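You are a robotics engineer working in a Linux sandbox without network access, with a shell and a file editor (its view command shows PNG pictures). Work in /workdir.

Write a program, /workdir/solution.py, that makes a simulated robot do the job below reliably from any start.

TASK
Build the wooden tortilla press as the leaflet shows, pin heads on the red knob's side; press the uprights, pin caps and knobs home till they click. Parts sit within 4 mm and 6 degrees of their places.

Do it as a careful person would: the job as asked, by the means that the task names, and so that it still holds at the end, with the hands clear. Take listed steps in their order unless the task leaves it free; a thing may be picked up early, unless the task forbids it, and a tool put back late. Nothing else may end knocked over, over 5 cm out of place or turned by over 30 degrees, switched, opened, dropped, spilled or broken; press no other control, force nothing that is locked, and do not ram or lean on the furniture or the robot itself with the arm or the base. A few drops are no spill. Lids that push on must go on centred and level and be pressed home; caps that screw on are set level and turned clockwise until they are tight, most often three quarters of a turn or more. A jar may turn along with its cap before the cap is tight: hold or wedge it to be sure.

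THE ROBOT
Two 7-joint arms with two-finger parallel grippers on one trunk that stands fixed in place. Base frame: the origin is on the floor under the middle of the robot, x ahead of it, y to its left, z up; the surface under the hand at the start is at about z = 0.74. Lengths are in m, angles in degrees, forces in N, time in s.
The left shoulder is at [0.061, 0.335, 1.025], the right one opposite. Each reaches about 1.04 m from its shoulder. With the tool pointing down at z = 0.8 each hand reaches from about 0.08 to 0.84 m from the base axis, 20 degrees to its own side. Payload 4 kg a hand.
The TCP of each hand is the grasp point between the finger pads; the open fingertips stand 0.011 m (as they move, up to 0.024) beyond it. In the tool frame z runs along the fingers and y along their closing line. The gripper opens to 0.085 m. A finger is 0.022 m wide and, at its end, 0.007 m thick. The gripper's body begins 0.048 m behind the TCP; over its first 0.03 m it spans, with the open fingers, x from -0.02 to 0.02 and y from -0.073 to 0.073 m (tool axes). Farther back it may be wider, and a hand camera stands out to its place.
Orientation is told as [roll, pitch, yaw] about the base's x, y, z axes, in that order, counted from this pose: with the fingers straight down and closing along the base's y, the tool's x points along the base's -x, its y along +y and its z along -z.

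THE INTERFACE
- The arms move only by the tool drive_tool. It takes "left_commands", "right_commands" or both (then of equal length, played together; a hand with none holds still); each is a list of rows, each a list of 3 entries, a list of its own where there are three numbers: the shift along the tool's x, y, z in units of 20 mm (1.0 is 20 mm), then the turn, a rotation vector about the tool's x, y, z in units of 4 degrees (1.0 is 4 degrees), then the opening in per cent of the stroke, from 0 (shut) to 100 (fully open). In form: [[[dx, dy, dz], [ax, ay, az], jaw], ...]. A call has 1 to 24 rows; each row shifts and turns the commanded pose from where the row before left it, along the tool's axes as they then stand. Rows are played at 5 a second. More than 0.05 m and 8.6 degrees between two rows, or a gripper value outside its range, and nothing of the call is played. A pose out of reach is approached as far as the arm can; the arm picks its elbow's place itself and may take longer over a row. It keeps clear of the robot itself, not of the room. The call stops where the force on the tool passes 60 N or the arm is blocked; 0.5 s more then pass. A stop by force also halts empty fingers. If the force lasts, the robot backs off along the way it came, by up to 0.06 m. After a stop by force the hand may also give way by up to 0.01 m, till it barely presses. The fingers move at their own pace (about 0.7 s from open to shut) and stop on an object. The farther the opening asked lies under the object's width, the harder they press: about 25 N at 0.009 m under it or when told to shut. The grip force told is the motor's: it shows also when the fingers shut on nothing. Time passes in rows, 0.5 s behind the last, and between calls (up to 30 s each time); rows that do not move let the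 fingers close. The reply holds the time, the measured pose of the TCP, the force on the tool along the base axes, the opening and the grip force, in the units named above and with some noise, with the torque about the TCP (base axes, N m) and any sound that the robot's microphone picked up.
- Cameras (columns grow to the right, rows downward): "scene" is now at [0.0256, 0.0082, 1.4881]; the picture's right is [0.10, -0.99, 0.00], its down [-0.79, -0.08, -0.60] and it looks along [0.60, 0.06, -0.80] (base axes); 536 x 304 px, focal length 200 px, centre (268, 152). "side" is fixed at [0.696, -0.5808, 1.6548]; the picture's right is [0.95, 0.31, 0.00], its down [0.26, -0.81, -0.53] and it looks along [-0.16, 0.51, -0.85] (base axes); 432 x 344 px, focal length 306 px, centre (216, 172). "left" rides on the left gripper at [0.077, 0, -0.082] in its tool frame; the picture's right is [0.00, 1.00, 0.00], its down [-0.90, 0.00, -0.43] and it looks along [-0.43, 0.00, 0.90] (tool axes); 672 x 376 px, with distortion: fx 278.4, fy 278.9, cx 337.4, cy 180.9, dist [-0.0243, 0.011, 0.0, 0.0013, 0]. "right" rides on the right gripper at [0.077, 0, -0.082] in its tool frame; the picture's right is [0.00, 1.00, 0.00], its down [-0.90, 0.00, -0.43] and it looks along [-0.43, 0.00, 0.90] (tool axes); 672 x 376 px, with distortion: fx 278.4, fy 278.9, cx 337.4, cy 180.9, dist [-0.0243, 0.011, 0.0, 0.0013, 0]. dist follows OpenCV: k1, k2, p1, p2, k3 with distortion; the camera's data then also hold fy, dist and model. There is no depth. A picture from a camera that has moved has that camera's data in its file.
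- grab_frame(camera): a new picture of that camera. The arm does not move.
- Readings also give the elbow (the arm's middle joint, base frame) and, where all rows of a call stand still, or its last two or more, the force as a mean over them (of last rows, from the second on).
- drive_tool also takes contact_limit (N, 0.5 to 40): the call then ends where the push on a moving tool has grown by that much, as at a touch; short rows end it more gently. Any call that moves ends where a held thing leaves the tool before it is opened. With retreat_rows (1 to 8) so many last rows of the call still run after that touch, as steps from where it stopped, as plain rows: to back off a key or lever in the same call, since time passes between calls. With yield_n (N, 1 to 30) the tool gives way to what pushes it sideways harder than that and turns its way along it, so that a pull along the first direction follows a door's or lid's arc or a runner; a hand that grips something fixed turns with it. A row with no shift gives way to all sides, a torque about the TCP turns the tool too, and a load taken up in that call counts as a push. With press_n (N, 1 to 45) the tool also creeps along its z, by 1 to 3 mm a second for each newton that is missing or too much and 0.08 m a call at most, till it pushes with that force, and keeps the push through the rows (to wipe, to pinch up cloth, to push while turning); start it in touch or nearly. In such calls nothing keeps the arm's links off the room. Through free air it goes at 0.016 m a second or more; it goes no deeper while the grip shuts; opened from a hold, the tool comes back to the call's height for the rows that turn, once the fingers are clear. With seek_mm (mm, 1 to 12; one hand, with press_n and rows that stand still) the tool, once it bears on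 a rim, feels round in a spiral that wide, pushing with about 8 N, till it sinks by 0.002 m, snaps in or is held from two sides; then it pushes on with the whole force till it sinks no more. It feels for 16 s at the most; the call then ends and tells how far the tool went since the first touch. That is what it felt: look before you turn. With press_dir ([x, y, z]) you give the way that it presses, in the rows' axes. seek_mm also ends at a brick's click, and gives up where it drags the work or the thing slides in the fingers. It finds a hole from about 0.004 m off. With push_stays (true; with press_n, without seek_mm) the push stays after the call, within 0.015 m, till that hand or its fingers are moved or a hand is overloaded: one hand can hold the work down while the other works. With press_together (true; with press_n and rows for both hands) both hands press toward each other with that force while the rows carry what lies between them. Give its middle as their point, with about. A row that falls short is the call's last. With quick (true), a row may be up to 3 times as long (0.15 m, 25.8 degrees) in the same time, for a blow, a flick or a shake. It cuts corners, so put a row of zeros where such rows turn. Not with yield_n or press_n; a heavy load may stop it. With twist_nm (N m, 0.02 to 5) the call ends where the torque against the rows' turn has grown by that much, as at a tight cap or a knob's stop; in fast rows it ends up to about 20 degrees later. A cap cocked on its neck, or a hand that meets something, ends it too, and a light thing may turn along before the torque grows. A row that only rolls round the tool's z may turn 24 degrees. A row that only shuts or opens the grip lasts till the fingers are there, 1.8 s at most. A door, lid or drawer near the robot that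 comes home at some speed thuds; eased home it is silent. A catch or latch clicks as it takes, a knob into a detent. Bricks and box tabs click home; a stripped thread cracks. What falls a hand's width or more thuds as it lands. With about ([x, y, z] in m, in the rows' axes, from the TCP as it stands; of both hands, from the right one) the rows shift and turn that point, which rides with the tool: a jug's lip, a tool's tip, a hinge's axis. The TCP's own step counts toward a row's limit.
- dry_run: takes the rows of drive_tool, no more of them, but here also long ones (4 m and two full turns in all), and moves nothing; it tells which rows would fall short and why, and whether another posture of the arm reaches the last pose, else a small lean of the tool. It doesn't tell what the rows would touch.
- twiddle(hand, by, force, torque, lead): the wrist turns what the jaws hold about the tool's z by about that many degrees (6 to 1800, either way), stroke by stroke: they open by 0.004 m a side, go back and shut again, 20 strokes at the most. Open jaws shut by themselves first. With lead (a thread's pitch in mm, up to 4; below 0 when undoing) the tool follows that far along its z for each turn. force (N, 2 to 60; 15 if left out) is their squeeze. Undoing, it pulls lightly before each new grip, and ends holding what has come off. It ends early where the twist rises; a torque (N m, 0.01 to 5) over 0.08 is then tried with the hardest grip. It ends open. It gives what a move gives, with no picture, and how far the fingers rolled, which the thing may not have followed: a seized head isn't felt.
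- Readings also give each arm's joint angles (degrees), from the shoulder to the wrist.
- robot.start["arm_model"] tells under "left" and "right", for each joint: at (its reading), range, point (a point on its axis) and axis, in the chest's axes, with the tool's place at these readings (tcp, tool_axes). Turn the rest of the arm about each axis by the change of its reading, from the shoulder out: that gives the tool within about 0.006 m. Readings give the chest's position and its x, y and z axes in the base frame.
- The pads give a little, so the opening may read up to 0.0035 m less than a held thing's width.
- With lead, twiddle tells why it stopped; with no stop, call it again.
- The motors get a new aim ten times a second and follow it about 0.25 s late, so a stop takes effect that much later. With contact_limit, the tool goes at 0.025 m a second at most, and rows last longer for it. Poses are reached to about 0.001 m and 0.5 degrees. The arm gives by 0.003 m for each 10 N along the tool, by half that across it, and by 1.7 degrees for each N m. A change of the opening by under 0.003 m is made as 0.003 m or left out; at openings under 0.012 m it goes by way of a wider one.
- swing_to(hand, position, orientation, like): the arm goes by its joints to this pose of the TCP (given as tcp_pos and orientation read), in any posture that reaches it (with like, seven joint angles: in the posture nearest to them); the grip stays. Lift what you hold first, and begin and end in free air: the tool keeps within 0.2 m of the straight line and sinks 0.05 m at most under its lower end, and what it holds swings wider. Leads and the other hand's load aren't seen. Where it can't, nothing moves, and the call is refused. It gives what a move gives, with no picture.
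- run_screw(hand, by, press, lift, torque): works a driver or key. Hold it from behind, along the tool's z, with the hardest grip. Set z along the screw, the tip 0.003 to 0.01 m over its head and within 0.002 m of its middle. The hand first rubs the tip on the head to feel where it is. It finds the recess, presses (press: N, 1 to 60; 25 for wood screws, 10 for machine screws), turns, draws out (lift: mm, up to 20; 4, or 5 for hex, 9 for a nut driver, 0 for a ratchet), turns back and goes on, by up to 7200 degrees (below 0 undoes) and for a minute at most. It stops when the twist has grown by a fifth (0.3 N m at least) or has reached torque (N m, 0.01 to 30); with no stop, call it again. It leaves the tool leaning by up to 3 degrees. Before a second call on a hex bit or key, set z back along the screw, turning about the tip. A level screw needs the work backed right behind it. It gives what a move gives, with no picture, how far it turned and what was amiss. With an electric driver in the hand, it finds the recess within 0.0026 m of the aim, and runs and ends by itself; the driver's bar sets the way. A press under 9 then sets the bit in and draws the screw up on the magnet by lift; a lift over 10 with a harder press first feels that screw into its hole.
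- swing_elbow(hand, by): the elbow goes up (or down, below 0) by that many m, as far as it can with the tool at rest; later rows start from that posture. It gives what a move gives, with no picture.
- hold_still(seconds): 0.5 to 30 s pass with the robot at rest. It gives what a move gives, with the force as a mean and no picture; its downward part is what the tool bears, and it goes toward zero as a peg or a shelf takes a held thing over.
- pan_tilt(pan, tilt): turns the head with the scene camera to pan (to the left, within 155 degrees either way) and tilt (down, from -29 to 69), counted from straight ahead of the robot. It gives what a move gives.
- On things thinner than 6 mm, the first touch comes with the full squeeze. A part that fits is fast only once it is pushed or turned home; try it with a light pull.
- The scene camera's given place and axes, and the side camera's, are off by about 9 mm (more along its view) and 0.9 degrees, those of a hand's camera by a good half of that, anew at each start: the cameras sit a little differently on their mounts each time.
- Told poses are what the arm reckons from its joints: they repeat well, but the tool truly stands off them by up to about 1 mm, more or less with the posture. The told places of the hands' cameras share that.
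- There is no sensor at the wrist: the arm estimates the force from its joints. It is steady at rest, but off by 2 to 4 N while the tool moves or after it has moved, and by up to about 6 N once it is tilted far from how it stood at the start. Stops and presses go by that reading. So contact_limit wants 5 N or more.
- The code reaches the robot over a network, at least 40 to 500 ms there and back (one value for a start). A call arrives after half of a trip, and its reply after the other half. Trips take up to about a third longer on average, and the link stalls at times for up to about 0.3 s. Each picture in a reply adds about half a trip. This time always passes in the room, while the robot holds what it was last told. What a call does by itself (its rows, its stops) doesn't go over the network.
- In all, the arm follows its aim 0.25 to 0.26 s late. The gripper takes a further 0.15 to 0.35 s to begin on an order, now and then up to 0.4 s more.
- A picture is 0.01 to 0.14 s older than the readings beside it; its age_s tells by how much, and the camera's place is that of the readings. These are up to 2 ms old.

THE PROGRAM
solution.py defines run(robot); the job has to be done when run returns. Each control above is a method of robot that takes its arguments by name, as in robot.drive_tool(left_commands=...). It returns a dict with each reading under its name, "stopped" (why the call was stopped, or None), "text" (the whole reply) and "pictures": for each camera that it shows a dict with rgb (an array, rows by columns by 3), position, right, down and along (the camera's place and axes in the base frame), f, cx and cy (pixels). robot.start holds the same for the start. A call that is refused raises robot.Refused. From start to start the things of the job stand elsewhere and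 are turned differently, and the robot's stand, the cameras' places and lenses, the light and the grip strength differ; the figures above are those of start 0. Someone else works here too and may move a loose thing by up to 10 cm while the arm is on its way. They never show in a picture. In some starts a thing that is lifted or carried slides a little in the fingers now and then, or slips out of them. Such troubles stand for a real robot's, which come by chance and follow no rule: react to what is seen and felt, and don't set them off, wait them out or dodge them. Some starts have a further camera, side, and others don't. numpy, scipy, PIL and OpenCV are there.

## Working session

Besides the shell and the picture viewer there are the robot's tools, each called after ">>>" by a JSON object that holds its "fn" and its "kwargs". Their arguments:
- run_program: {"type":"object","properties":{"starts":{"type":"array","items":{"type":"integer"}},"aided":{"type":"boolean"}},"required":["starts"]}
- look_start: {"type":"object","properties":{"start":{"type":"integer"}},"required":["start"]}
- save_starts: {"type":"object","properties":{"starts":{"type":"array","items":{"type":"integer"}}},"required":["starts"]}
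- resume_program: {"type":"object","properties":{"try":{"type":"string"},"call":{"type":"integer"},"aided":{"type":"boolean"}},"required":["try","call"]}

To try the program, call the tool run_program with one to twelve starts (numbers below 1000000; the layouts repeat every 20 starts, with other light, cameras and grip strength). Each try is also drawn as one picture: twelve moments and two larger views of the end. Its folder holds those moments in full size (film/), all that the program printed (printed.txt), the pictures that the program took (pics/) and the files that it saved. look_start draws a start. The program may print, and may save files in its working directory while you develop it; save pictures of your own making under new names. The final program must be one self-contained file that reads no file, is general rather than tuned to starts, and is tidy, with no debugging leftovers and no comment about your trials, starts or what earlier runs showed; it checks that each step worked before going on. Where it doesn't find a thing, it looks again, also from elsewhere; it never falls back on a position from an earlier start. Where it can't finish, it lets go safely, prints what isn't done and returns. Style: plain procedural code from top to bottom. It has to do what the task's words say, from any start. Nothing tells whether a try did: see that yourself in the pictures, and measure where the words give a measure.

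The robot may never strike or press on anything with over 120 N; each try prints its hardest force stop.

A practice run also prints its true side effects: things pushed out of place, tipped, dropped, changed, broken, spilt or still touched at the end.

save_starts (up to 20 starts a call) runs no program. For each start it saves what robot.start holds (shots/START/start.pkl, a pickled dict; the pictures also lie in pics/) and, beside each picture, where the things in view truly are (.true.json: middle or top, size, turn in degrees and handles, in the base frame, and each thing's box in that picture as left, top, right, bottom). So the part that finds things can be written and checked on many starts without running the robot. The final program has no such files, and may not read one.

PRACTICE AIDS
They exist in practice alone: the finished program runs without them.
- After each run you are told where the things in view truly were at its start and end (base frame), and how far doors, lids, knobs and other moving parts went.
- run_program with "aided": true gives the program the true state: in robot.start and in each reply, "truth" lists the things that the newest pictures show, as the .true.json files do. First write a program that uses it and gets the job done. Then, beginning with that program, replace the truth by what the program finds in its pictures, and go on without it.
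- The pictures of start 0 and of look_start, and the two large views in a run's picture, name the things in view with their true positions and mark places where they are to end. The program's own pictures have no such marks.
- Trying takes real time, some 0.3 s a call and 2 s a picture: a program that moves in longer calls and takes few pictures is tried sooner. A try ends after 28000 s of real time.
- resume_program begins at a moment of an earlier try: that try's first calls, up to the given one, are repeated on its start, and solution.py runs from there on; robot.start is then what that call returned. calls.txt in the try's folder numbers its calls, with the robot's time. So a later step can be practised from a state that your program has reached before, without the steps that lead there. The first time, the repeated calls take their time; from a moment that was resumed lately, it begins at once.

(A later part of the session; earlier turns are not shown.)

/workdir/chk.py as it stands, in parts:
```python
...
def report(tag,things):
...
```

>>> {"fn": "run_program", "kwargs": {"starts": [112,113,114,115,116,117,118,119,120,121,122,123]}}

```text
start 112: the program ran to its end; ended at 1532 s after 937 calls; force stops 0; side effects: none; picture: runs/042_start112/film.png
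truly, at the start (base frame, m): tortilla press base middle [0.579, 0.098, 0.756], turned -92.0 degrees; long pin middle [0.52, -0.238, 0.802], turned -90.0 degrees; short pin middle [0.52, -0.295, 0.79], turned -90.0 degrees; press plate middle [0.523, 0.414, 0.769], turned -84.0 degrees; press lever middle [0.535, 0.274, 0.765], turned -84.0 degrees; hinge cheek middle [0.595, -0.125, 0.778], turned -90.0 degrees; hinge cheek middle [0.67, -0.257, 0.749], turned -43.0 degrees; lever post middle [0.588, -0.056, 0.749], turned -19.0 degrees; lever post middle [0.595, -0.295, 0.798], turned -90.0 degrees; pin cap middle [0.52, -0.182, 0.776], turned -90.0 degrees; pin cap middle [0.52, -0.125, 0.776], turned -90.0 degrees; small red knob middle [0.455, -0.155, 0.782], turned -90.0 degrees; large green knob middle [0.455, -0.26, 0.786], turned -90.0 degrees; socket block middle [0.525, -0.21, 0.754], turned -90.0 degrees; parts board middle [0.527, 0.379, 0.743], turned -84.0 degrees
truly, at the end (base frame, m): tortilla press base middle [0.532, 0.099, 0.756], turned -92.0 degrees; long pin middle [0.642, 0.094, 0.791], turned 178.0 degrees; short pin middle [0.422, 0.101, 0.831], turned -2.0 degrees; press plate middle [0.552, 0.099, 0.795], turned -91.0 degrees; press lever middle [0.54, 0.099, 0.838], turned -91.0 degrees; hinge cheek middle [0.643, 0.13, 0.782], turned -92.0 degrees; hinge cheek middle [0.641, 0.062, 0.782], turned -91.0 degrees; lever post middle [0.421, 0.08, 0.802], turned -91.0 degrees; lever post middle [0.422, 0.124, 0.802], turned -92.0 degrees; pin cap middle [0.423, 0.143, 0.831], turned -2.0 degrees; pin cap middle [0.643, 0.148, 0.791], turned 178.0 degrees; small red knob middle [0.473, 0.043, 0.807], turned -106.0 degrees; large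 green knob middle [0.649, 0.096, 0.863], turned -121.0 degrees; parts board middle [0.527, 0.379, 0.743], turned -84.0 degrees
Trouble: the post 1 has slipped out of the fingers
Trouble: the fingers missed the cap 1
The press is built.

start 113: the program ran to its end; ended at 1264 s after 859 calls; force stops 0; side effects: none; picture: runs/042_start113/film.png
truly, at the start (base frame, m): tortilla press base middle [0.48, -0.012, 0.756], turned -88.0 degrees; long pin middle [0.47, -0.338, 0.802], turned -90.0 degrees; short pin middle [0.47, -0.395, 0.79], turned -90.0 degrees; press plate middle [0.48, 0.308, 0.769], turned -81.0 degrees; press lever middle [0.455, 0.144, 0.765], turned -76.0 degrees; hinge cheek middle [0.608, -0.351, 0.749], turned 131.0 degrees; hinge cheek middle [0.628, -0.236, 0.749], turned 117.0 degrees; lever post middle [0.574, -0.166, 0.749], turned 150.0 degrees; lever post middle [0.641, -0.405, 0.749], turned -3.0 degrees; pin cap middle [0.47, -0.282, 0.776], turned -90.0 degrees; pin cap middle [0.47, -0.225, 0.776], turned -90.0 degrees; small red knob middle [0.405, -0.255, 0.782], turned -90.0 degrees; large green knob middle [0.405, -0.36, 0.786], turned -90.0 degrees; leaflet middle [0.797, 0.079, 0.873], turned -88.0 degrees; parts board middle [0.472, 0.272, 0.743], turned -77.0 degrees; socket block middle [0.475, -0.31, 0.754], turned -90.0 degrees
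truly, at the end (base frame, m): tortilla press base middle [0.483, -0.008, 0.756], turned -87.0 degrees; long pin middle [0.593, -0.004, 0.792], turned -178.0 degrees; short pin middle [0.373, -0.015, 0.831], turned 3.0 degrees; press plate middle [0.503, -0.005, 0.795], turned -88.0 degrees; press lever middle [0.492, -0.008, 0.838], turned -88.0 degrees; hinge cheek middle [0.591, 0.031, 0.782], turned -87.0 degrees; hinge cheek middle [0.594, -0.037, 0.782], turned -87.0 degrees; lever post middle [0.372, 0.008, 0.802], turned 93.0 degrees; lever post middle [0.374, -0.036, 0.802], turned -86.0 degrees; pin cap middle [0.371, 0.027, 0.831], turned 3.0 degrees; pin cap middle [0.59, 0.049, 0.792], turned -177.0 degrees; small red knob middle [0.427, -0.066, 0.807], turned -130.0 degrees; large green knob middle [0.601, -0.003, 0.863], turned -44.0 degrees; mill spindle middle [0.595, 0.548, 0.838], turned -90.0 degrees; socket block middle [0.475, -0.31, 0.754], turned -90.0 degrees; spindle block middle [0.595, 0.57, 0.758], turned -90.0 degrees
Trouble: the green knob isn't where it was
The press is built.

start 114: the program ran to its end; ended at 953 s after 702 calls; force stops 0; side effects: none; picture: runs/042_start114/film.png
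truly, at the start (base frame, m): tortilla press base middle [0.457, -0.085, 0.756], turned -106.0 degrees; long pin middle [0.47, -0.388, 0.802], turned -90.0 degrees; short pin middle [0.47, -0.445, 0.79], turned -90.0 degrees; press plate middle [0.488, 0.231, 0.769], turned -92.0 degrees; press lever middle [0.482, 0.091, 0.765], turned -92.0 degrees; hinge cheek middle [0.61, -0.361, 0.749], turned -55.0 degrees; hinge cheek middle [0.607, -0.422, 0.749], turned -129.0 degrees; lever post middle [0.618, -0.278, 0.749], turned -53.0 degrees; lever post middle [0.545, -0.445, 0.798], turned -90.0 degrees; pin cap middle [0.47, -0.332, 0.776], turned -90.0 degrees; pin cap middle [0.47, -0.275, 0.776], turned -90.0 degrees; small red knob middle [0.405, -0.305, 0.782], turned -90.0 degrees; large green knob middle [0.405, -0.41, 0.786], turned -90.0 degrees; socket block middle [0.475, -0.36, 0.754], turned -90.0 degrees; parts board middle [0.487, 0.196, 0.743], turned -92.0 degrees
truly, at the end (base frame, m): tortilla press base middle [0.458, -0.083, 0.756], turned -107.0 degrees; long pin middle [0.563, -0.116, 0.791], turned -17.0 degrees; short pin middle [0.353, -0.053, 0.832], turned -16.0 degrees; press plate middle [0.478, -0.088, 0.795], turned -107.0 degrees; press lever middle [0.467, -0.087, 0.838], turned -107.0 degrees; hinge cheek middle [0.554, -0.147, 0.782], turned -106.0 degrees; hinge cheek middle [0.573, -0.081, 0.782], turned -106.0 degrees; lever post middle [0.347, -0.072, 0.802], turned -107.0 degrees; lever post middle [0.359, -0.03, 0.802], turned -107.0 degrees; pin cap middle [0.365, -0.013, 0.832], turned -17.0 degrees; pin cap middle [0.578, -0.065, 0.791], turned -17.0 degrees; small red knob middle [0.387, -0.121, 0.807], turned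 -75.0 degrees; large green knob middle [0.572, -0.119, 0.863], turned -92.0 degrees; mill spindle middle [0.595, 0.498, 0.838], turned -90.0 degrees; socket block middle [0.475, -0.36, 0.754], turned -90.0 degrees; crank washer middle [0.595, 0.548, 0.778], turned -90.0 degrees
The press is built.

start 115: the program ran to its end; ended at 1339 s after 907 calls; force stops 0; side effects: none; picture: runs/042_start115/film.png
truly, at the start (base frame, m): tortilla press base middle [0.559, -0.009, 0.756], turned -93.0 degrees; long pin middle [0.57, -0.338, 0.802], turned -90.0 degrees; short pin middle [0.57, -0.395, 0.79], turned -90.0 degrees; press plate middle [0.506, 0.296, 0.769], turned -84.0 degrees; press lever middle [0.574, 0.165, 0.765], turned -90.0 degrees; hinge cheek middle [0.719, -0.242, 0.749], turned -152.0 degrees; hinge cheek middle [0.645, -0.282, 0.778], turned -90.0 degrees; lever post middle [0.654, -0.152, 0.749], turned -10.0 degrees; lever post middle [0.718, -0.408, 0.749], turned -100.0 degrees; pin cap middle [0.57, -0.282, 0.776], turned -90.0 degrees; pin cap middle [0.57, -0.225, 0.776], turned -90.0 degrees; small red knob middle [0.505, -0.255, 0.782], turned -90.0 degrees; large green knob middle [0.505, -0.36, 0.786], turned -90.0 degrees; socket block middle [0.575, -0.31, 0.754], turned -90.0 degrees; parts board middle [0.575, 0.27, 0.743], turned -90.0 degrees; leaflet middle [0.894, 0.021, 0.873], turned -97.0 degrees
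truly, at the end (base frame, m): tortilla press base middle [0.561, -0.009, 0.756], turned -93.0 degrees; long pin middle [0.671, -0.016, 0.792], turned 177.0 degrees; short pin middle [0.451, -0.003, 0.831], turned -1.0 degrees; press plate middle [0.582, -0.009, 0.795], turned -93.0 degrees; press lever middle [0.57, -0.01, 0.838], turned -94.0 degrees; hinge cheek middle [0.669, -0.049, 0.782], turned -93.0 degrees; hinge cheek middle [0.673, 0.019, 0.782], turned -93.0 degrees; lever post middle [0.45, -0.024, 0.802], turned -93.0 degrees; lever post middle [0.452, 0.02, 0.802], turned 87.0 degrees; pin cap middle [0.454, 0.038, 0.832], turned -4.0 degrees; pin cap middle [0.674, 0.037, 0.792], turned 177.0 degrees; small red knob middle [0.501, -0.063, 0.807], turned -78.0 degrees; large green knob middle [0.679, -0.017, 0.863], turned -79.0 degrees
Trouble: the post 1 has slipped out of the fingers
Trouble: the lever has slipped out of the fingers
The press is built.

start 116: the program ran to its end; ended at 1252 s after 865 calls; force stops 0; side effects: none; picture: runs/042_start116/film.png
truly, at the start (base frame, m): tortilla press base middle [0.624, 0.0, 0.756], turned -100.0 degrees; long pin middle [0.562, -0.348, 0.802], turned -94.0 degrees; short pin middle [0.558, -0.404, 0.79], turned -94.0 degrees; press plate middle [0.583, 0.324, 0.769], turned -2.0 degrees; press lever middle [0.59, 0.179, 0.765], turned -83.0 degrees; hinge cheek middle [0.729, -0.179, 0.749], turned -121.0 degrees; hinge cheek middle [0.705, -0.391, 0.749], turned -148.0 degrees; lever post middle [0.669, -0.163, 0.749], turned -170.0 degrees; lever post middle [0.633, -0.41, 0.798], turned -94.0 degrees; pin cap middle [0.566, -0.292, 0.776], turned -94.0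 degrees; pin cap middle [0.571, -0.235, 0.776], turned -94.0 degrees; small red knob middle [0.504, -0.26, 0.782], turned -94.0 degrees; large green knob middle [0.496, -0.365, 0.786], turned -94.0 degrees; socket block middle [0.569, -0.32, 0.754], turned -94.0 degrees; parts board middle [0.579, 0.284, 0.743], turned -83.0 degrees
truly, at the end (base frame, m): tortilla press base middle [0.548, 0.001, 0.756], turned -100.0 degrees; long pin middle [0.656, -0.02, 0.791], turned 170.0 degrees; short pin middle [0.439, 0.018, 0.831], turned -10.0 degrees; press plate middle [0.568, -0.002, 0.795], turned -100.0 degrees; press lever middle [0.557, -0.001, 0.838], turned -100.0 degrees; hinge cheek middle [0.65, -0.051, 0.782], turned -100.0 degrees; hinge cheek middle [0.662, 0.016, 0.782], turned 80.0 degrees; lever post middle [0.435, -0.001, 0.802], turned -100.0 degrees; lever post middle [0.443, 0.042, 0.802], turned -100.0 degrees; pin cap middle [0.446, 0.059, 0.831], turned -10.0 degrees; pin cap middle [0.665, 0.032, 0.791], turned 170.0 degrees; small red knob middle [0.48, -0.046, 0.807], turned 177.0 degrees; large green knob middle [0.664, -0.02, 0.863], turned -91.0 degrees
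Trouble: the fingers missed the red knob
The press is built.

start 117: the program ran to its end; ended at 1236 s after 792 calls; force stops 0; side effects: none; picture: runs/042_start117/film.png
truly, at the start (base frame, m): tortilla press base middle [0.678, 0.16, 0.756], turned 89.0 degrees; long pin middle [0.622, -0.192, 0.802], turned -93.0 degrees; short pin middle [0.619, -0.249, 0.79], turned -93.0 degrees; press plate middle [0.565, 0.462, 0.769], turned -99.0 degrees; press lever middle [0.619, 0.314, 0.765], turned -91.0 degrees; hinge cheek middle [0.711, 0.0, 0.749], turned -70.0 degrees; hinge cheek middle [0.757, 0.011, 0.749], turned -161.0 degrees; lever post middle [0.761, -0.091, 0.749], turned 90.0 degrees; lever post middle [0.694, -0.253, 0.798], turned -93.0 degrees; pin cap middle [0.625, -0.137, 0.776], turned -93.0 degrees; pin cap middle [0.628, -0.08, 0.776], turned -93.0 degrees; small red knob middle [0.561, -0.106, 0.782], turned -93.0 degrees; large green knob middle [0.556, -0.211, 0.786], turned -93.0 degrees; parts board middle [0.621, 0.419, 0.743], turned -91.0 degrees; socket block middle [0.628, -0.165, 0.754], turned -93.0 degrees
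truly, at the end (base frame, m): tortilla press base middle [0.606, 0.16, 0.756], turned 89.0 degrees; long pin middle [0.496, 0.165, 0.792], turned -2.0 degrees; short pin middle [0.716, 0.16, 0.832], turned -1.0 degrees; press plate middle [0.585, 0.159, 0.795], turned 88.0 degrees; press lever middle [0.596, 0.161, 0.838], turned 89.0 degrees; hinge cheek middle [0.495, 0.128, 0.782], turned -92.0 degrees; hinge cheek middle [0.497, 0.196, 0.782], turned 89.0 degrees; lever post middle [0.715, 0.136, 0.802], turned -91.0 degrees; lever post middle [0.716, 0.18, 0.802], turned -91.0 degrees; pin cap middle [0.715, 0.119, 0.832], turned 179.0 degrees; pin cap middle [0.494, 0.111, 0.792], turned 3.0 degrees; small red knob middle [0.666, 0.214, 0.807], turned -65.0 degrees; large green knob middle [0.487, 0.162, 0.863], turned -108.0 degrees
Trouble: the post 2 didn't slide as it should
The press is built.

start 118: the program ran to its end; ended at 1326 s after 919 calls; force stops 0; side effects: none; picture: runs/042_start118/film.png
truly, at the start (base frame, m): tortilla press base middle [0.507, 0.051, 0.756], turned -80.0 degrees; long pin middle [0.471, -0.283, 0.802], turned -94.0 degrees; short pin middle [0.467, -0.34, 0.79], turned -94.0 degrees; press plate middle [0.431, 0.37, 0.769], turned -21.0 degrees; press lever middle [0.474, 0.215, 0.765], turned -90.0 degrees; hinge cheek middle [0.603, -0.266, 0.749], turned -79.0 degrees; hinge cheek middle [0.57, -0.123, 0.749], turned 153.0 degrees; lever post middle [0.61, -0.19, 0.749], turned 72.0 degrees; lever post middle [0.542, -0.346, 0.798], turned -94.0 degrees; pin cap middle [0.475, -0.227, 0.776], turned -94.0 degrees; pin cap middle [0.479, -0.171, 0.776], turned -94.0 degrees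; small red knob middle [0.412, -0.196, 0.782], turned -94.0 degrees; large green knob middle [0.405, -0.301, 0.786], turned -94.0 degrees; parts board middle [0.475, 0.32, 0.743], turned -90.0 degrees; socket block middle [0.478, -0.256, 0.754], turned -94.0 degrees; leaflet middle [0.841, 0.007, 0.873], turned -105.0 degrees
truly, at the end (base frame, m): tortilla press base middle [0.412, 0.034, 0.756], turned -80.0 degrees; long pin middle [0.521, 0.052, 0.792], turned -170.0 degrees; short pin middle [0.304, 0.013, 0.831], turned -170.0 degrees; press plate middle [0.432, 0.039, 0.795], turned -80.0 degrees; press lever middle [0.421, 0.035, 0.838], turned -80.0 degrees; hinge cheek middle [0.514, 0.087, 0.782], turned 100.0 degrees; hinge cheek middle [0.526, 0.02, 0.782], turned -80.0 degrees; lever post middle [0.3, 0.036, 0.802], turned 100.0 degrees; lever post middle [0.307, -0.007, 0.802], turned -80.0 degrees; pin cap middle [0.297, 0.053, 0.831], turned 10.0 degrees; pin cap middle [0.511, 0.104, 0.792], turned -170.0 degrees; small red knob middle [0.365, -0.031, 0.807], turned -85.0 degrees; large green knob middle [0.529, 0.054, 0.864], turned -99.0 degrees; mill spindle middle [0.595, 0.598, 0.838], turned -90.0 degrees; parts board middle [0.475, 0.32, 0.743], turned -90.0 degrees; spindle block middle [0.595, 0.62, 0.758], turned -90.0 degrees
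Trouble: the cheek 1 has slipped out of the fingers
Trouble: the lever has slipped out of the fingers
The press is built.

start 119: the program ran to its end; ended at 1167 s after 747 calls; force stops 0; side effects: none; picture: runs/042_start119/film.png
truly, at the start (base frame, m): tortilla press base middle [0.589, -0.02, 0.756], turned 105.0 degrees; long pin middle [0.57, -0.338, 0.802], turned -90.0 degrees; short pin middle [0.57, -0.395, 0.79], turned -90.0 degrees; press plate middle [0.574, 0.303, 0.769], turned 95.0 degrees; press lever middle [0.574, 0.172, 0.765], turned -84.0 degrees; hinge cheek middle [0.735, -0.321, 0.749], turned 158.0 degrees; hinge cheek middle [0.699, -0.198, 0.749], turned -73.0 degrees; lever post middle [0.72, -0.256, 0.749], turned 52.0 degrees; lever post middle [0.711, -0.408, 0.749], turned 101.0 degrees; pin cap middle [0.57, -0.282, 0.776], turned -90.0 degrees; pin cap middle [0.57, -0.225, 0.776], turned -90.0 degrees; small red knob middle [0.505, -0.255, 0.782], turned -90.0 degrees; large green knob middle [0.505, -0.36, 0.786], turned -90.0 degrees; socket block middle [0.575, -0.31, 0.754], turned -90.0 degrees; parts board middle [0.584, 0.295, 0.743], turned -81.0 degrees
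truly, at the end (base frame, m): tortilla press base middle [0.544, -0.028, 0.756], turned 105.0 degrees; long pin middle [0.437, -0.055, 0.791], turned -165.0 degrees; short pin middle [0.65, 0.002, 0.831], turned -164.0 degrees; press plate middle [0.524, -0.034, 0.795], turned 105.0 degrees; press lever middle [0.536, -0.03, 0.838], turned 104.0 degrees; hinge cheek middle [0.447, -0.089, 0.782], turned 105.0 degrees; hinge cheek middle [0.429, -0.023, 0.782], turned 105.0 degrees; lever post middle [0.645, 0.022, 0.802], turned 105.0 degrees; lever post middle [0.656, -0.021, 0.802], turned -75.0 degrees; pin cap middle [0.661, -0.038, 0.831], turned -166.0 degrees; pin cap middle [0.451, -0.106, 0.791], turned 15.0 degrees; small red knob middle [0.584, 0.043, 0.807], turned -121.0 degrees; large green knob middle [0.431, -0.057, 0.863], turned -61.0 degrees
The press is built.

start 120: the program ran to its end; ended at 1307 s after 816 calls; force stops 0; side effects: none; picture: runs/042_start120/film.png
truly, at the start (base frame, m): tortilla press base middle [0.629, -0.008, 0.756], turned -83.0 degrees; long pin middle [0.556, -0.373, 0.802], turned -78.0 degrees; short pin middle [0.568, -0.429, 0.79], turned -78.0 degrees; press plate middle [0.537, 0.31, 0.769], turned -119.0 degrees; press lever middle [0.529, 0.141, 0.765], turned -92.0 degrees; hinge cheek middle [0.722, -0.245, 0.749], turned -75.0 degrees; hinge cheek middle [0.673, -0.152, 0.749], turned 28.0 degrees; lever post middle [0.701, -0.397, 0.749], turned 95.0 degrees; lever post middle [0.641, -0.413, 0.798], turned -78.0 degrees; pin cap middle [0.544, -0.319, 0.776], turned -78.0 degrees; pin cap middle [0.532, -0.263, 0.776], turned -78.0 degrees; small red knob middle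 [0.475, -0.306, 0.782], turned -78.0 degrees; large green knob middle [0.497, -0.409, 0.786], turned -78.0 degrees; socket block middle [0.555, -0.345, 0.754], turned -78.0 degrees; parts board middle [0.582, 0.278, 0.743], turned -87.0 degrees
truly, at the end (base frame, m): tortilla press base middle [0.555, 0.001, 0.756], turned -85.0 degrees; long pin middle [0.665, 0.009, 0.792], turned -175.0 degrees; short pin middle [0.445, -0.009, 0.832], turned 4.0 degrees; press plate middle [0.576, 0.004, 0.795], turned -85.0 degrees; press lever middle [0.564, 0.002, 0.838], turned -85.0 degrees; hinge cheek middle [0.667, -0.024, 0.782], turned -86.0 degrees; hinge cheek middle [0.662, 0.044, 0.782], turned -85.0 degrees; lever post middle [0.443, 0.014, 0.802], turned 95.0 degrees; lever post middle [0.447, -0.029, 0.802], turned -86.0 degrees; pin cap middle [0.442, 0.032, 0.831], turned 5.0 degrees; pin cap middle [0.661, 0.062, 0.792], turned -175.0 degrees; small red knob middle [0.502, -0.06, 0.807], turned -88.0 degrees; large green knob middle [0.673, 0.012, 0.863], turned -73.0 degrees
Trouble: the fingers missed the cheek 1
The press is built.

start 121: the program ran to its end; ended at 1416 s after 787 calls; force stops 0; side effects: none; picture: runs/042_start121/film.png
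truly, at the start (base frame, m): tortilla press base middle [0.675, 0.103, 0.756], turned 97.0 degrees; long pin middle [0.62, -0.238, 0.802], turned -90.0 degrees; short pin middle [0.62, -0.295, 0.79], turned -90.0 degrees; press plate middle [0.652, 0.424, 0.769], turned 7.0 degrees; press lever middle [0.607, 0.282, 0.765], turned -88.0 degrees; hinge cheek middle [0.718, -0.056, 0.749], turned -165.0 degrees; hinge cheek middle [0.791, -0.18, 0.749], turned 109.0 degrees; lever post middle [0.794, -0.088, 0.749], turned -90.0 degrees; lever post middle [0.753, -0.3, 0.749], turned 94.0 degrees; pin cap middle [0.62, -0.182, 0.776], turned -90.0 degrees; pin cap middle [0.62, -0.125, 0.776], turned -90.0 degrees; small red knob middle [0.555, -0.155, 0.782], turned -90.0 degrees; large green knob middle [0.555, -0.26, 0.786], turned -90.0 degrees; socket block middle [0.625, -0.21, 0.754], turned -90.0 degrees; parts board middle [0.604, 0.387, 0.743], turned -88.0 degrees
truly, at the end (base frame, m): tortilla press base middle [0.595, 0.104, 0.756], turned 97.0 degrees; long pin middle [0.486, 0.092, 0.791], turned 6.0 degrees; short pin middle [0.705, 0.118, 0.831], turned 7.0 degrees; press plate middle [0.575, 0.102, 0.795], turned 96.0 degrees; press lever middle [0.587, 0.103, 0.838], turned 97.0 degrees; hinge cheek middle [0.49, 0.058, 0.782], turned -83.0 degrees; hinge cheek middle [0.482, 0.125, 0.782], turned 97.0 degrees; lever post middle [0.702, 0.139, 0.802], turned 97.0 degrees; lever post middle [0.707, 0.095, 0.802], turned -83.0 degrees; pin cap middle [0.709, 0.077, 0.831], turned -173.0 degrees; pin cap middle [0.492, 0.039, 0.792], turned -173.0 degrees; small red knob middle [0.646, 0.168, 0.807], turned -85.0 degrees; large green knob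 middle [0.479, 0.09, 0.863], turned -67.0 degrees
Trouble: the cheek 2 didn't slide as it should
The press is built.

start 122: the program ran to its end; ended at 2567 s after 1637 calls; force stops 0; side effects: press short pin cap on the floor; picture: runs/042_start122/film.png
truly, at the start (base frame, m): tortilla press base middle [0.661, -0.069, 0.756], turned -94.0 degrees; long pin middle [0.62, -0.388, 0.802], turned -90.0 degrees; short pin middle [0.62, -0.445, 0.79], turned -90.0 degrees; press plate middle [0.601, 0.267, 0.769], turned -85.0 degrees; press lever middle [0.636, 0.094, 0.764], turned -90.0 degrees; hinge cheek middle [0.773, -0.288, 0.749], turned 143.0 degrees; hinge cheek middle [0.708, -0.219, 0.749], turned 130.0 degrees; lever post middle [0.752, -0.349, 0.749], turned -89.0 degrees; lever post middle [0.778, -0.46, 0.749], turned 40.0 degrees; pin cap middle [0.62, -0.332, 0.776], turned -90.0 degrees; pin cap middle [0.62, -0.275, 0.776], turned -90.0 degrees; small red knob middle [0.555, -0.305, 0.782], turned -90.0 degrees; large green knob middle [0.555, -0.41, 0.786], turned -90.0 degrees; parts board middle [0.604, 0.232, 0.743], turned -85.0 degrees; socket block middle [0.625, -0.36, 0.754], turned -90.0 degrees
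truly, at the end (base frame, m): tortilla press base middle [0.61, -0.058, 0.756], turned -95.0 degrees; long pin middle [0.72, -0.07, 0.791], turned 175.0 degrees; short pin middle [0.5, -0.049, 0.831], turned 174.0 degrees; press plate middle [0.631, -0.06, 0.795], turned -95.0 degrees; press lever middle [0.619, -0.061, 0.838], turned -96.0 degrees; hinge cheek middle [0.717, -0.102, 0.782], turned -95.0 degrees; hinge cheek middle [0.723, -0.035, 0.782], turned -95.0 degrees; lever post middle [0.499, -0.07, 0.802], turned -95.0 degrees; lever post middle [0.503, -0.026, 0.802], turned 84.0 degrees; pin cap middle [0.725, -0.017, 0.791], turned -5.0 degrees; pin cap middle [0.641, 0.406, 0.008], turned 167.0 degrees; small red knob middle [0.548, -0.11, 0.807], turned -82.0 degrees; large green knob middle [0.555, -0.41, 0.786], turned -90.0 degrees
Trouble: the cap 1 has slipped out of the fingers
Trouble: the lever didn't slide as it should
Trouble: the cap 1 isn't in its place
Trouble: the base isn't where it was
Trouble: no cap is found
Trouble: no cap is found
Trouble: no cap is found
Trouble: no cap is found
Not done: cap, green knob

start 123: the program ran to its end; ended at 998 s after 698 calls; force stops 0; side effects: none; picture: runs/042_start123/film.png
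truly, at the start (base frame, m): tortilla press base middle [0.5, -0.058, 0.756], turned 81.0 degrees; long pin middle [0.461, -0.332, 0.802], turned -91.0 degrees; short pin middle [0.46, -0.389, 0.79], turned -91.0 degrees; press plate middle [0.459, 0.315, 0.769], turned -84.0 degrees; press lever middle [0.473, 0.176, 0.765], turned -84.0 degrees; hinge cheek middle [0.602, -0.279, 0.768], turned 60.0 degrees; hinge cheek middle [0.6, -0.235, 0.749], turned 103.0 degrees; lever post middle [0.601, -0.334, 0.749], turned -72.0 degrees; lever post middle [0.535, -0.39, 0.798], turned -91.0 degrees; pin cap middle [0.461, -0.276, 0.776], turned -91.0 degrees; pin cap middle [0.462, -0.219, 0.776], turned -91.0 degrees; small red knob middle [0.397, -0.249, 0.782], turned -91.0 degrees; large green knob middle [0.396, -0.354, 0.786], turned -91.0 degrees; socket block middle [0.466, -0.304, 0.754], turned -91.0 degrees; leaflet middle [0.822, -0.054, 0.873], turned -89.0 degrees; parts board middle [0.462, 0.28, 0.743], turned -84.0 degrees
truly, at the end (base frame, m): tortilla press base middle [0.5, -0.059, 0.756], turned 81.0 degrees; long pin middle [0.392, -0.039, 0.791], turned -9.0 degrees; short pin middle [0.61, -0.075, 0.831], turned -9.0 degrees; press plate middle [0.481, -0.056, 0.795], turned 81.0 degrees; press lever middle [0.492, -0.058, 0.838], turned 80.0 degrees; hinge cheek middle [0.397, -0.008, 0.782], turned 81.0 degrees; hinge cheek middle [0.386, -0.075, 0.782], turned 81.0 degrees; lever post middle [0.605, -0.098, 0.802], turned -99.0 degrees; lever post middle [0.613, -0.055, 0.802], turned -99.0 degrees; pin cap middle [0.603, -0.115, 0.831], turned -10.0 degrees; pin cap middle [0.384, -0.092, 0.791], turned -9.0 degrees; small red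 knob middle [0.567, -0.011, 0.807], turned -70.0 degrees; large green knob middle [0.385, -0.04, 0.863], turned -69.0 degrees; mill spindle middle [0.595, 0.548, 0.838], turned -90.0 degrees; socket block middle [0.466, -0.304, 0.754], turned -90.0 degrees; spindle block middle [0.595, 0.57, 0.758], turned -90.0 degrees
The press is built.
```

```bash
cd /workdir; cmp solution.py final_042.py && echo same; cat chk.py; ls runs/042_start122 | head; ls runs/042_start122/pics | wc -l; cat runs/042_start122/printed.txt | head -30
```

```text
same
"deviation of every part from its place, from the truth in the last picture of aided runs"
from dev import *
def nominal():
    N={}
    mid=lambda k:MODELS[k]['middle']
    N['cheek']=[carry(shift(s*CHEEK_X,SLOT_Y,0),mid('cheek')) for s in(1,-1)]
    N['post']=[carry(shift(s*POST_X,-SLOT_Y,0),mid('post')) for s in(1,-1)]
    N['plate']=[mid('plate')]; N['lever']=[carry(HINGED['lever'],mid('lever'))]
    for p,x in(('long pin',CHEEK_X),('short pin',POST_X)):
        S=PIN_STEPS[p]['seat']; N[p]=[carry(S,mid(p))]
        N.setdefault('cap',[]).append(carry(S@shift(0,0,-2*x-0.018)@turn(EY,180),mid('cap')))
    N['red knob']=[PLATE_PEG+mid('red knob')]; N['green knob']=[carry(HINGED['lever'],LEVER_PEG)+mid('green knob')]
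    return N
N=nominal()
def report(tag,things):
    b=[t for t in things if t['name']=='tortilla press base'][0]
    B=frame(at=np.array(b['centre'])+(0,0,0.016))@turn(EZ,b['yaw']); out=[]
    for t in things:
        k=NAMES.get(t['name'])
        if k in N:
            p=carry(inv(B),np.array(t['centre'])); d=min((p-n for n in N[k]),key=np.linalg.norm)
            out.append((round(float(np.linalg.norm(d))*1000,1),k,(d*1000).round(1)))
    out.sort(key=lambda o:-o[0]); print(tag,len(out),'parts; worst',out[:3])
if __name__=='__main__':
  for d in sys.argv[1:]:
    fs=sorted(glob.glob(d+'/v*.pkl'))
    for f in fs[::-1]:
        T=ld(f)['r']['truth']
        if any(t['name']=='tortilla press base' for t in T): report(d[5:],T); break
calls.txt
film
film.png
pics
printed.txt
solution.py
540
Trouble: the cap 1 has slipped out of the fingers
Trouble: the lever didn't slide as it should
Trouble: the cap 1 isn't in its place
Trouble: the base isn't where it was
Trouble: no cap is found
Trouble: no cap is found
Trouble: no cap is found
Trouble: no cap is found
Not done: cap, green knob
```

View /workdir/runs/042_start122/film.png

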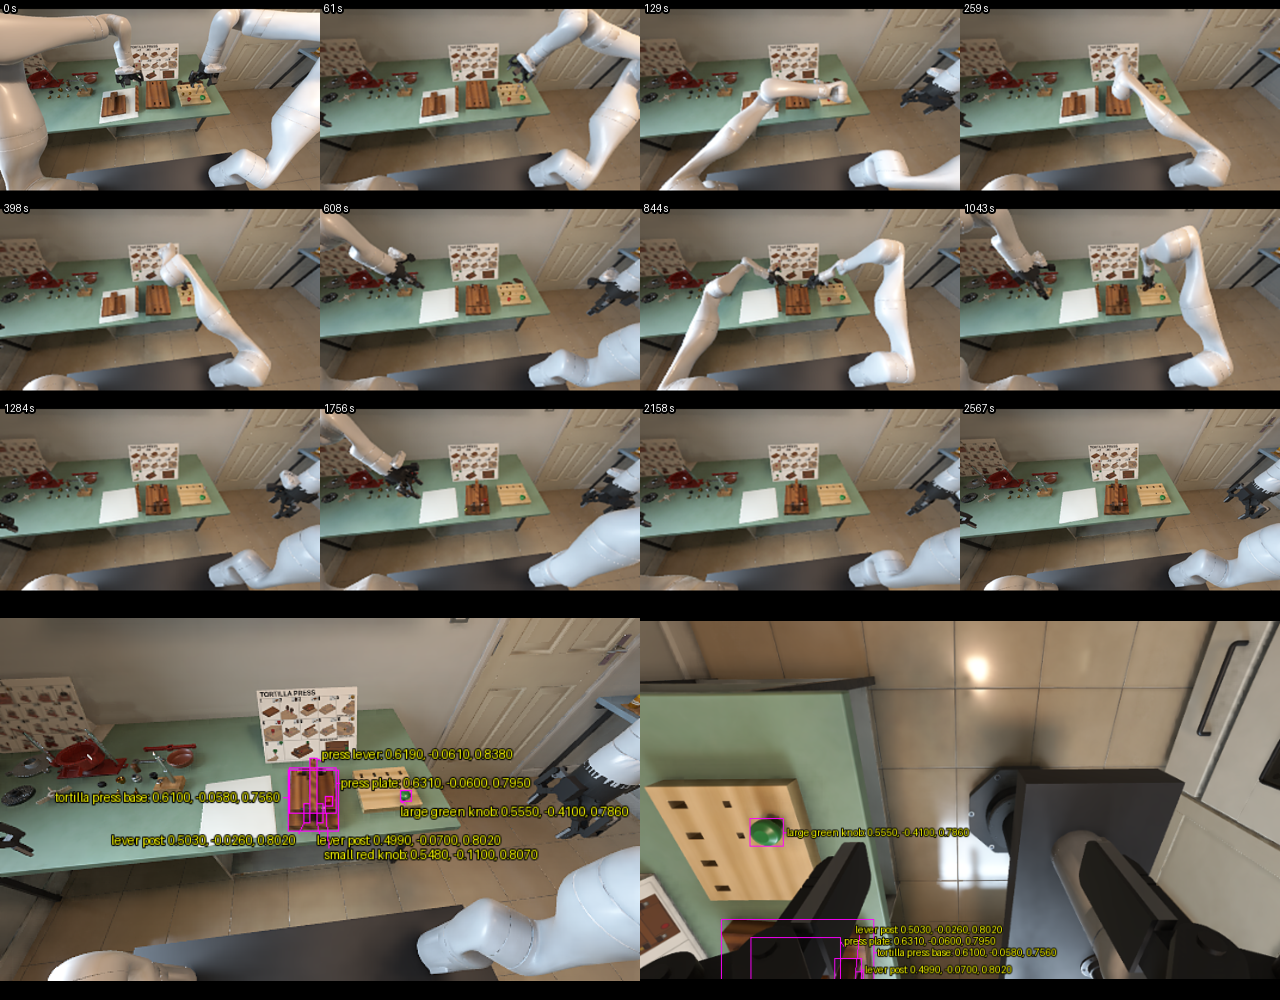

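```bash
cd /workdir; cat > ends042.txt <<'E'
112|tortilla press base middle [0.532, 0.099, 0.756], turned -92.0 degrees; long pin middle [0.642, 0.094, 0.791], turned 178.0 degrees; short pin middle [0.422, 0.101, 0.831], turned -2.0 degrees; press plate middle [0.552, 0.099, 0.795], turned -91.0 degrees; press lever middle [0.54, 0.099, 0.838], turned -91.0 degrees; hinge cheek middle [0.643, 0.13, 0.782], turned -92.0 degrees; hinge cheek middle [0.641, 0.062, 0.782], turned -91.0 degrees; lever post middle [0.421, 0.08, 0.802], turned -91.0 degrees; lever post middle [0.422, 0.124, 0.802], turned -92.0 degrees; pin cap middle [0.423, 0.143, 0.831], turned -2.0 degrees; pin cap middle [0.643, 0.148, 0.791], turned 178.0 degrees; small red knob middle [0.473, 0.043, 0.807], turned -106.0 degrees; large green knob middle [0.649, 0.096, 0.863], turned -121.0 degrees
113|tortilla press base middle [0.483, -0.008, 0.756], turned -87.0 degrees; long pin middle [0.593, -0.004, 0.792], turned -178.0 degrees; short pin middle [0.373, -0.015, 0.831], turned 3.0 degrees; press plate middle [0.503, -0.005, 0.795], turned -88.0 degrees; press lever middle [0.492, -0.008, 0.838], turned -88.0 degrees; hinge cheek middle [0.591, 0.031, 0.782], turned -87.0 degrees; hinge cheek middle [0.594, -0.037, 0.782], turned -87.0 degrees; lever post middle [0.372, 0.008, 0.802], turned 93.0 degrees; lever post middle [0.374, -0.036, 0.802], turned -86.0 degrees; pin cap middle [0.371, 0.027, 0.831], turned 3.0 degrees; pin cap middle [0.59, 0.049, 0.792], turned -177.0 degrees; small red knob middle [0.427, -0.066, 0.807], turned -130.0 degrees; large green knob middle [0.601, -0.003, 0.863], turned -44.0 degrees
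114|tortilla press base middle [0.458, -0.083, 0.756], turned -107.0 degrees; long pin middle [0.563, -0.116, 0.791], turned -17.0 degrees; short pin middle [0.353, -0.053, 0.832], turned -16.0 degrees; press plate middle [0.478, -0.088, 0.795], turned -107.0 degrees; press lever middle [0.467, -0.087, 0.838], turned -107.0 degrees; hinge cheek middle [0.554, -0.147, 0.782], turned -106.0 degrees; hinge cheek middle [0.573, -0.081, 0.782], turned -106.0 degrees; lever post middle [0.347, -0.072, 0.802], turned -107.0 degrees; lever post middle [0.359, -0.03, 0.802], turned -107.0 degrees; pin cap middle [0.365, -0.013, 0.832], turned -17.0 degrees; pin cap middle [0.578, -0.065, 0.791], turned -17.0 degrees; small red knob middle [0.387, -0.121, 0.807], turned -75.0 degrees; large green knob middle [0.572, -0.119, 0.863], turned -92.0 degrees
115|tortilla press base middle [0.561, -0.009, 0.756], turned -93.0 degrees; long pin middle [0.671, -0.016, 0.792], turned 177.0 degrees; short pin middle [0.451, -0.003, 0.831], turned -1.0 degrees; press plate middle [0.582, -0.009, 0.795], turned -93.0 degrees; press lever middle [0.57, -0.01, 0.838], turned -94.0 degrees; hinge cheek middle [0.669, -0.049, 0.782], turned -93.0 degrees; hinge cheek middle [0.673, 0.019, 0.782], turned -93.0 degrees; lever post middle [0.45, -0.024, 0.802], turned -93.0 degrees; lever post middle [0.452, 0.02, 0.802], turned 87.0 degrees; pin cap middle [0.454, 0.038, 0.832], turned -4.0 degrees; pin cap middle [0.674, 0.037, 0.792], turned 177.0 degrees; small red knob middle [0.501, -0.063, 0.807], turned -78.0 degrees; large green knob middle [0.679, -0.017, 0.863], turned -79.0 degrees
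116|tortilla press base middle [0.548, 0.001, 0.756], turned -100.0 degrees; long pin middle [0.656, -0.02, 0.791], turned 170.0 degrees; short pin middle [0.439, 0.018, 0.831], turned -10.0 degrees; press plate middle [0.568, -0.002, 0.795], turned -100.0 degrees; press lever middle [0.557, -0.001, 0.838], turned -100.0 degrees; hinge cheek middle [0.65, -0.051, 0.782], turned -100.0 degrees; hinge cheek middle [0.662, 0.016, 0.782], turned 80.0 degrees; lever post middle [0.435, -0.001, 0.802], turned -100.0 degrees; lever post middle [0.443, 0.042, 0.802], turned -100.0 degrees; pin cap middle [0.446, 0.059, 0.831], turned -10.0 degrees; pin cap middle [0.665, 0.032, 0.791], turned 170.0 degrees; small red knob middle [0.48, -0.046, 0.807], turned 177.0 degrees; large green knob middle [0.664, -0.02, 0.863], turned -91.0 degrees
117|tortilla press base middle [0.606, 0.16, 0.756], turned 89.0 degrees; long pin middle [0.496, 0.165, 0.792], turned -2.0 degrees; short pin middle [0.716, 0.16, 0.832], turned -1.0 degrees; press plate middle [0.585, 0.159, 0.795], turned 88.0 degrees; press lever middle [0.596, 0.161, 0.838], turned 89.0 degrees; hinge cheek middle [0.495, 0.128, 0.782], turned -92.0 degrees; hinge cheek middle [0.497, 0.196, 0.782], turned 89.0 degrees; lever post middle [0.715, 0.136, 0.802], turned -91.0 degrees; lever post middle [0.716, 0.18, 0.802], turned -91.0 degrees; pin cap middle [0.715, 0.119, 0.832], turned 179.0 degrees; pin cap middle [0.494, 0.111, 0.792], turned 3.0 degrees; small red knob middle [0.666, 0.214, 0.807], turned -65.0 degrees; large green knob middle [0.487, 0.162, 0.863], turned -108.0 degrees
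118|tortilla press base middle [0.412, 0.034, 0.756], turned -80.0 degrees; long pin middle [0.521, 0.052, 0.792], turned -170.0 degrees; short pin middle [0.304, 0.013, 0.831], turned -170.0 degrees; press plate middle [0.432, 0.039, 0.795], turned -80.0 degrees; press lever middle [0.421, 0.035, 0.838], turned -80.0 degrees; hinge cheek middle [0.514, 0.087, 0.782], turned 100.0 degrees; hinge cheek middle [0.526, 0.02, 0.782], turned -80.0 degrees; lever post middle [0.3, 0.036, 0.802], turned 100.0 degrees; lever post middle [0.307, -0.007, 0.802], turned -80.0 degrees; pin cap middle [0.297, 0.053, 0.831], turned 10.0 degrees; pin cap middle [0.511, 0.104, 0.792], turned -170.0 degrees; small red knob middle [0.365, -0.031, 0.807], turned -85.0 degrees; large green knob middle [0.529, 0.054, 0.864], turned -99.0 degrees
119|tortilla press base middle [0.544, -0.028, 0.756], turned 105.0 degrees; long pin middle [0.437, -0.055, 0.791], turned -165.0 degrees; short pin middle [0.65, 0.002, 0.831], turned -164.0 degrees; press plate middle [0.524, -0.034, 0.795], turned 105.0 degrees; press lever middle [0.536, -0.03, 0.838], turned 104.0 degrees; hinge cheek middle [0.447, -0.089, 0.782], turned 105.0 degrees; hinge cheek middle [0.429, -0.023, 0.782], turned 105.0 degrees; lever post middle [0.645, 0.022, 0.802], turned 105.0 degrees; lever post middle [0.656, -0.021, 0.802], turned -75.0 degrees; pin cap middle [0.661, -0.038, 0.831], turned -166.0 degrees; pin cap middle [0.451, -0.106, 0.791], turned 15.0 degrees; small red knob middle [0.584, 0.043, 0.807], turned -121.0 degrees; large green knob middle [0.431, -0.057, 0.863], turned -61.0 degrees
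120|tortilla press base middle [0.555, 0.001, 0.756], turned -85.0 degrees; long pin middle [0.665, 0.009, 0.792], turned -175.0 degrees; short pin middle [0.445, -0.009, 0.832], turned 4.0 degrees; press plate middle [0.576, 0.004, 0.795], turned -85.0 degrees; press lever middle [0.564, 0.002, 0.838], turned -85.0 degrees; hinge cheek middle [0.667, -0.024, 0.782], turned -86.0 degrees; hinge cheek middle [0.662, 0.044, 0.782], turned -85.0 degrees; lever post middle [0.443, 0.014, 0.802], turned 95.0 degrees; lever post middle [0.447, -0.029, 0.802], turned -86.0 degrees; pin cap middle [0.442, 0.032, 0.831], turned 5.0 degrees; pin cap middle [0.661, 0.062, 0.792], turned -175.0 degrees; small red knob middle [0.502, -0.06, 0.807], turned -88.0 degrees; large green knob middle [0.673, 0.012, 0.863], turned -73.0 degrees
121|tortilla press base middle [0.595, 0.104, 0.756], turned 97.0 degrees; long pin middle [0.486, 0.092, 0.791], turned 6.0 degrees; short pin middle [0.705, 0.118, 0.831], turned 7.0 degrees; press plate middle [0.575, 0.102, 0.795], turned 96.0 degrees; press lever middle [0.587, 0.103, 0.838], turned 97.0 degrees; hinge cheek middle [0.49, 0.058, 0.782], turned -83.0 degrees; hinge cheek middle [0.482, 0.125, 0.782], turned 97.0 degrees; lever post middle [0.702, 0.139, 0.802], turned 97.0 degrees; lever post middle [0.707, 0.095, 0.802], turned -83.0 degrees; pin cap middle [0.709, 0.077, 0.831], turned -173.0 degrees; pin cap middle [0.492, 0.039, 0.792], turned -173.0 degrees; small red knob middle [0.646, 0.168, 0.807], turned -85.0 degrees; large green knob middle [0.479, 0.09, 0.863], turned -67.0 degrees
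123|tortilla press base middle [0.5, -0.059, 0.756], turned 81.0 degrees; long pin middle [0.392, -0.039, 0.791], turned -9.0 degrees; short pin middle [0.61, -0.075, 0.831], turned -9.0 degrees; press plate middle [0.481, -0.056, 0.795], turned 81.0 degrees; press lever middle [0.492, -0.058, 0.838], turned 80.0 degrees; hinge cheek middle [0.397, -0.008, 0.782], turned 81.0 degrees; hinge cheek middle [0.386, -0.075, 0.782], turned 81.0 degrees; lever post middle [0.605, -0.098, 0.802], turned -99.0 degrees; lever post middle [0.613, -0.055, 0.802], turned -99.0 degrees; pin cap middle [0.603, -0.115, 0.831], turned -10.0 degrees; pin cap middle [0.384, -0.092, 0.791], turned -9.0 degrees; small red knob middle [0.567, -0.011, 0.807], turned -70.0 degrees; large green knob middle [0.385, -0.04, 0.863], turned -69.0 degrees
E
cat > ends.py <<'E'
from chk import *
import re
for l in open(sys.argv[1]):
    tag,t=l.split('|')
    report(tag,[dict(name=m[0].strip(),centre=eval(m[1]),yaw=float(m[2])) for m in re.findall(r'([a-z ]+) middle (\[.*?\]), turned (\S+)',t)])
E
python3 ends.py ends042.txt | sed 's/array//g' | cut -c1-200; grep -n -i "click\|thud\|sound" runs/042_start122/calls.txt | cut -c1-200 | head -30; head -5 runs/042_start122/calls.txt | cut -c1-300; cat sheet.py
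```

```text
112 12 parts; worst [(2.2, 'cap', ([-1.8, -0.8, -1. ])), (1.7, 'short pin', ([ 1.3, -0. , -1. ])), (1.6, 'cap', ([-1.2, -0.5, -1. ]))]
113 12 parts; worst [(2.7, 'red knob', ([-2. , -1.5,  1.1])), (2.1, 'cap', ([-1.8, -0. , -1. ])), (2.0, 'plate', ([-1.9, -0.4, -0.5]))]
114 12 parts; worst [(1.9, 'green knob', ([1.1, 1.5, 0.1])), (1.7, 'short pin', ([ 1.5,  0.8, -0. ])), (1.7, 'lever', ([ 1.2,  1.3, -0. ]))]
115 12 parts; worst [(2.4, 'cap', ([-2.3,  0.7, -0. ])), (1.8, 'green knob', ([1.8, 0.3, 0.1])), (1.3, 'short pin', ([-0.7, -0.2, -1. ]))]
116 12 parts; worst [(2.0, 'short pin', ([ 1.7, -0.3, -1. ])), (2.0, 'red knob', ([ 1.1, -1.3,  1.1])), (1.7, 'long pin', ([ 1.4,  0. , -1. ]))]
117 12 parts; worst [(2.7, 'red knob', ([-2. , -1.5,  1.1])), (2.6, 'long pin', ([2.6, 0.1, 0. ])), (1.7, 'lever', ([ 0.8,  1.5, -0. ]))]
118 12 parts; worst [(1.7, 'short pin', ([ 1.4, -0. , -1. ])), (1.6, 'red knob', ([-1.1, -0.1,  1.1])), (1.5, 'plate', ([-1.5,  0.1, -0.5]))]
119 12 parts; worst [(1.8, 'green knob', ([ 1.2, -1.3,  0.1])), (1.7, 'red knob', ([1.2, 0.5, 1.1])), (1.5, 'long pin', ([ 1.1,  0.3, -1. ]))]
120 12 parts; worst [(2.0, 'cap', ([-1.7,  0.1, -1. ])), (1.5, 'post', ([-1.5, -0.2,  0. ])), (1.5, 'red knob', ([-0.9, -0.6,  1.1]))]
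121 12 parts; worst [(2.0, 'cap', ([-1.7,  0.1, -1. ])), (1.5, 'red knob', ([ 0.3, -0.9,  1.1])), (1.4, 'long pin', ([ 0.9, -0.4, -1. ]))]
123 12 parts; worst [(2.6, 'long pin', ([ 2.4, -0.2, -1. ])), (1.8, 'short pin', ([ 0.9, -1.1, -1. ])), (1.8, 'red knob', ([ 0.9, -1.2,  1.1]))]
1 0.2 s dry_run
2 3.3 s drive_tool
3 4.6 s drive_tool
4 4.9 s dry_run
5 10.3 s drive_tool
"contact sheet of a run's own pictures: sheet.py DIR from to [cols]"
import sys,glob,json,os,numpy as np
from PIL import Image,ImageDraw
d,a,b=sys.argv[1],int(sys.argv[2]),int(sys.argv[3]); cols=int(sys.argv[4]) if len(sys.argv)>4 else 4
fs=sorted([(int(os.path.basename(f).split('_')[0]),f) for f in glob.glob(d+'/pics/*.png')])
fs=[x for x in fs if a<=x[0]<=b]
w=1600//cols; h=w*376//672
S=Image.new('RGB',(w*cols,h*((len(fs)+cols-1)//cols)))
for i,(n,f) in enumerate(fs):
    im=Image.open(f).convert('RGB').resize((w,h)); j=json.load(open(f[:-4]+'.json'))
    ImageDraw.Draw(im).text((3,3),os.path.basename(f)[:-4]+' '+str(np.round(j['position'],3)),fill=(255,255,0))
    S.paste(im,(w*(i%cols),h*(i//cols)))
S.save('pics/sheet.png'); print(len(fs),S.size)
```

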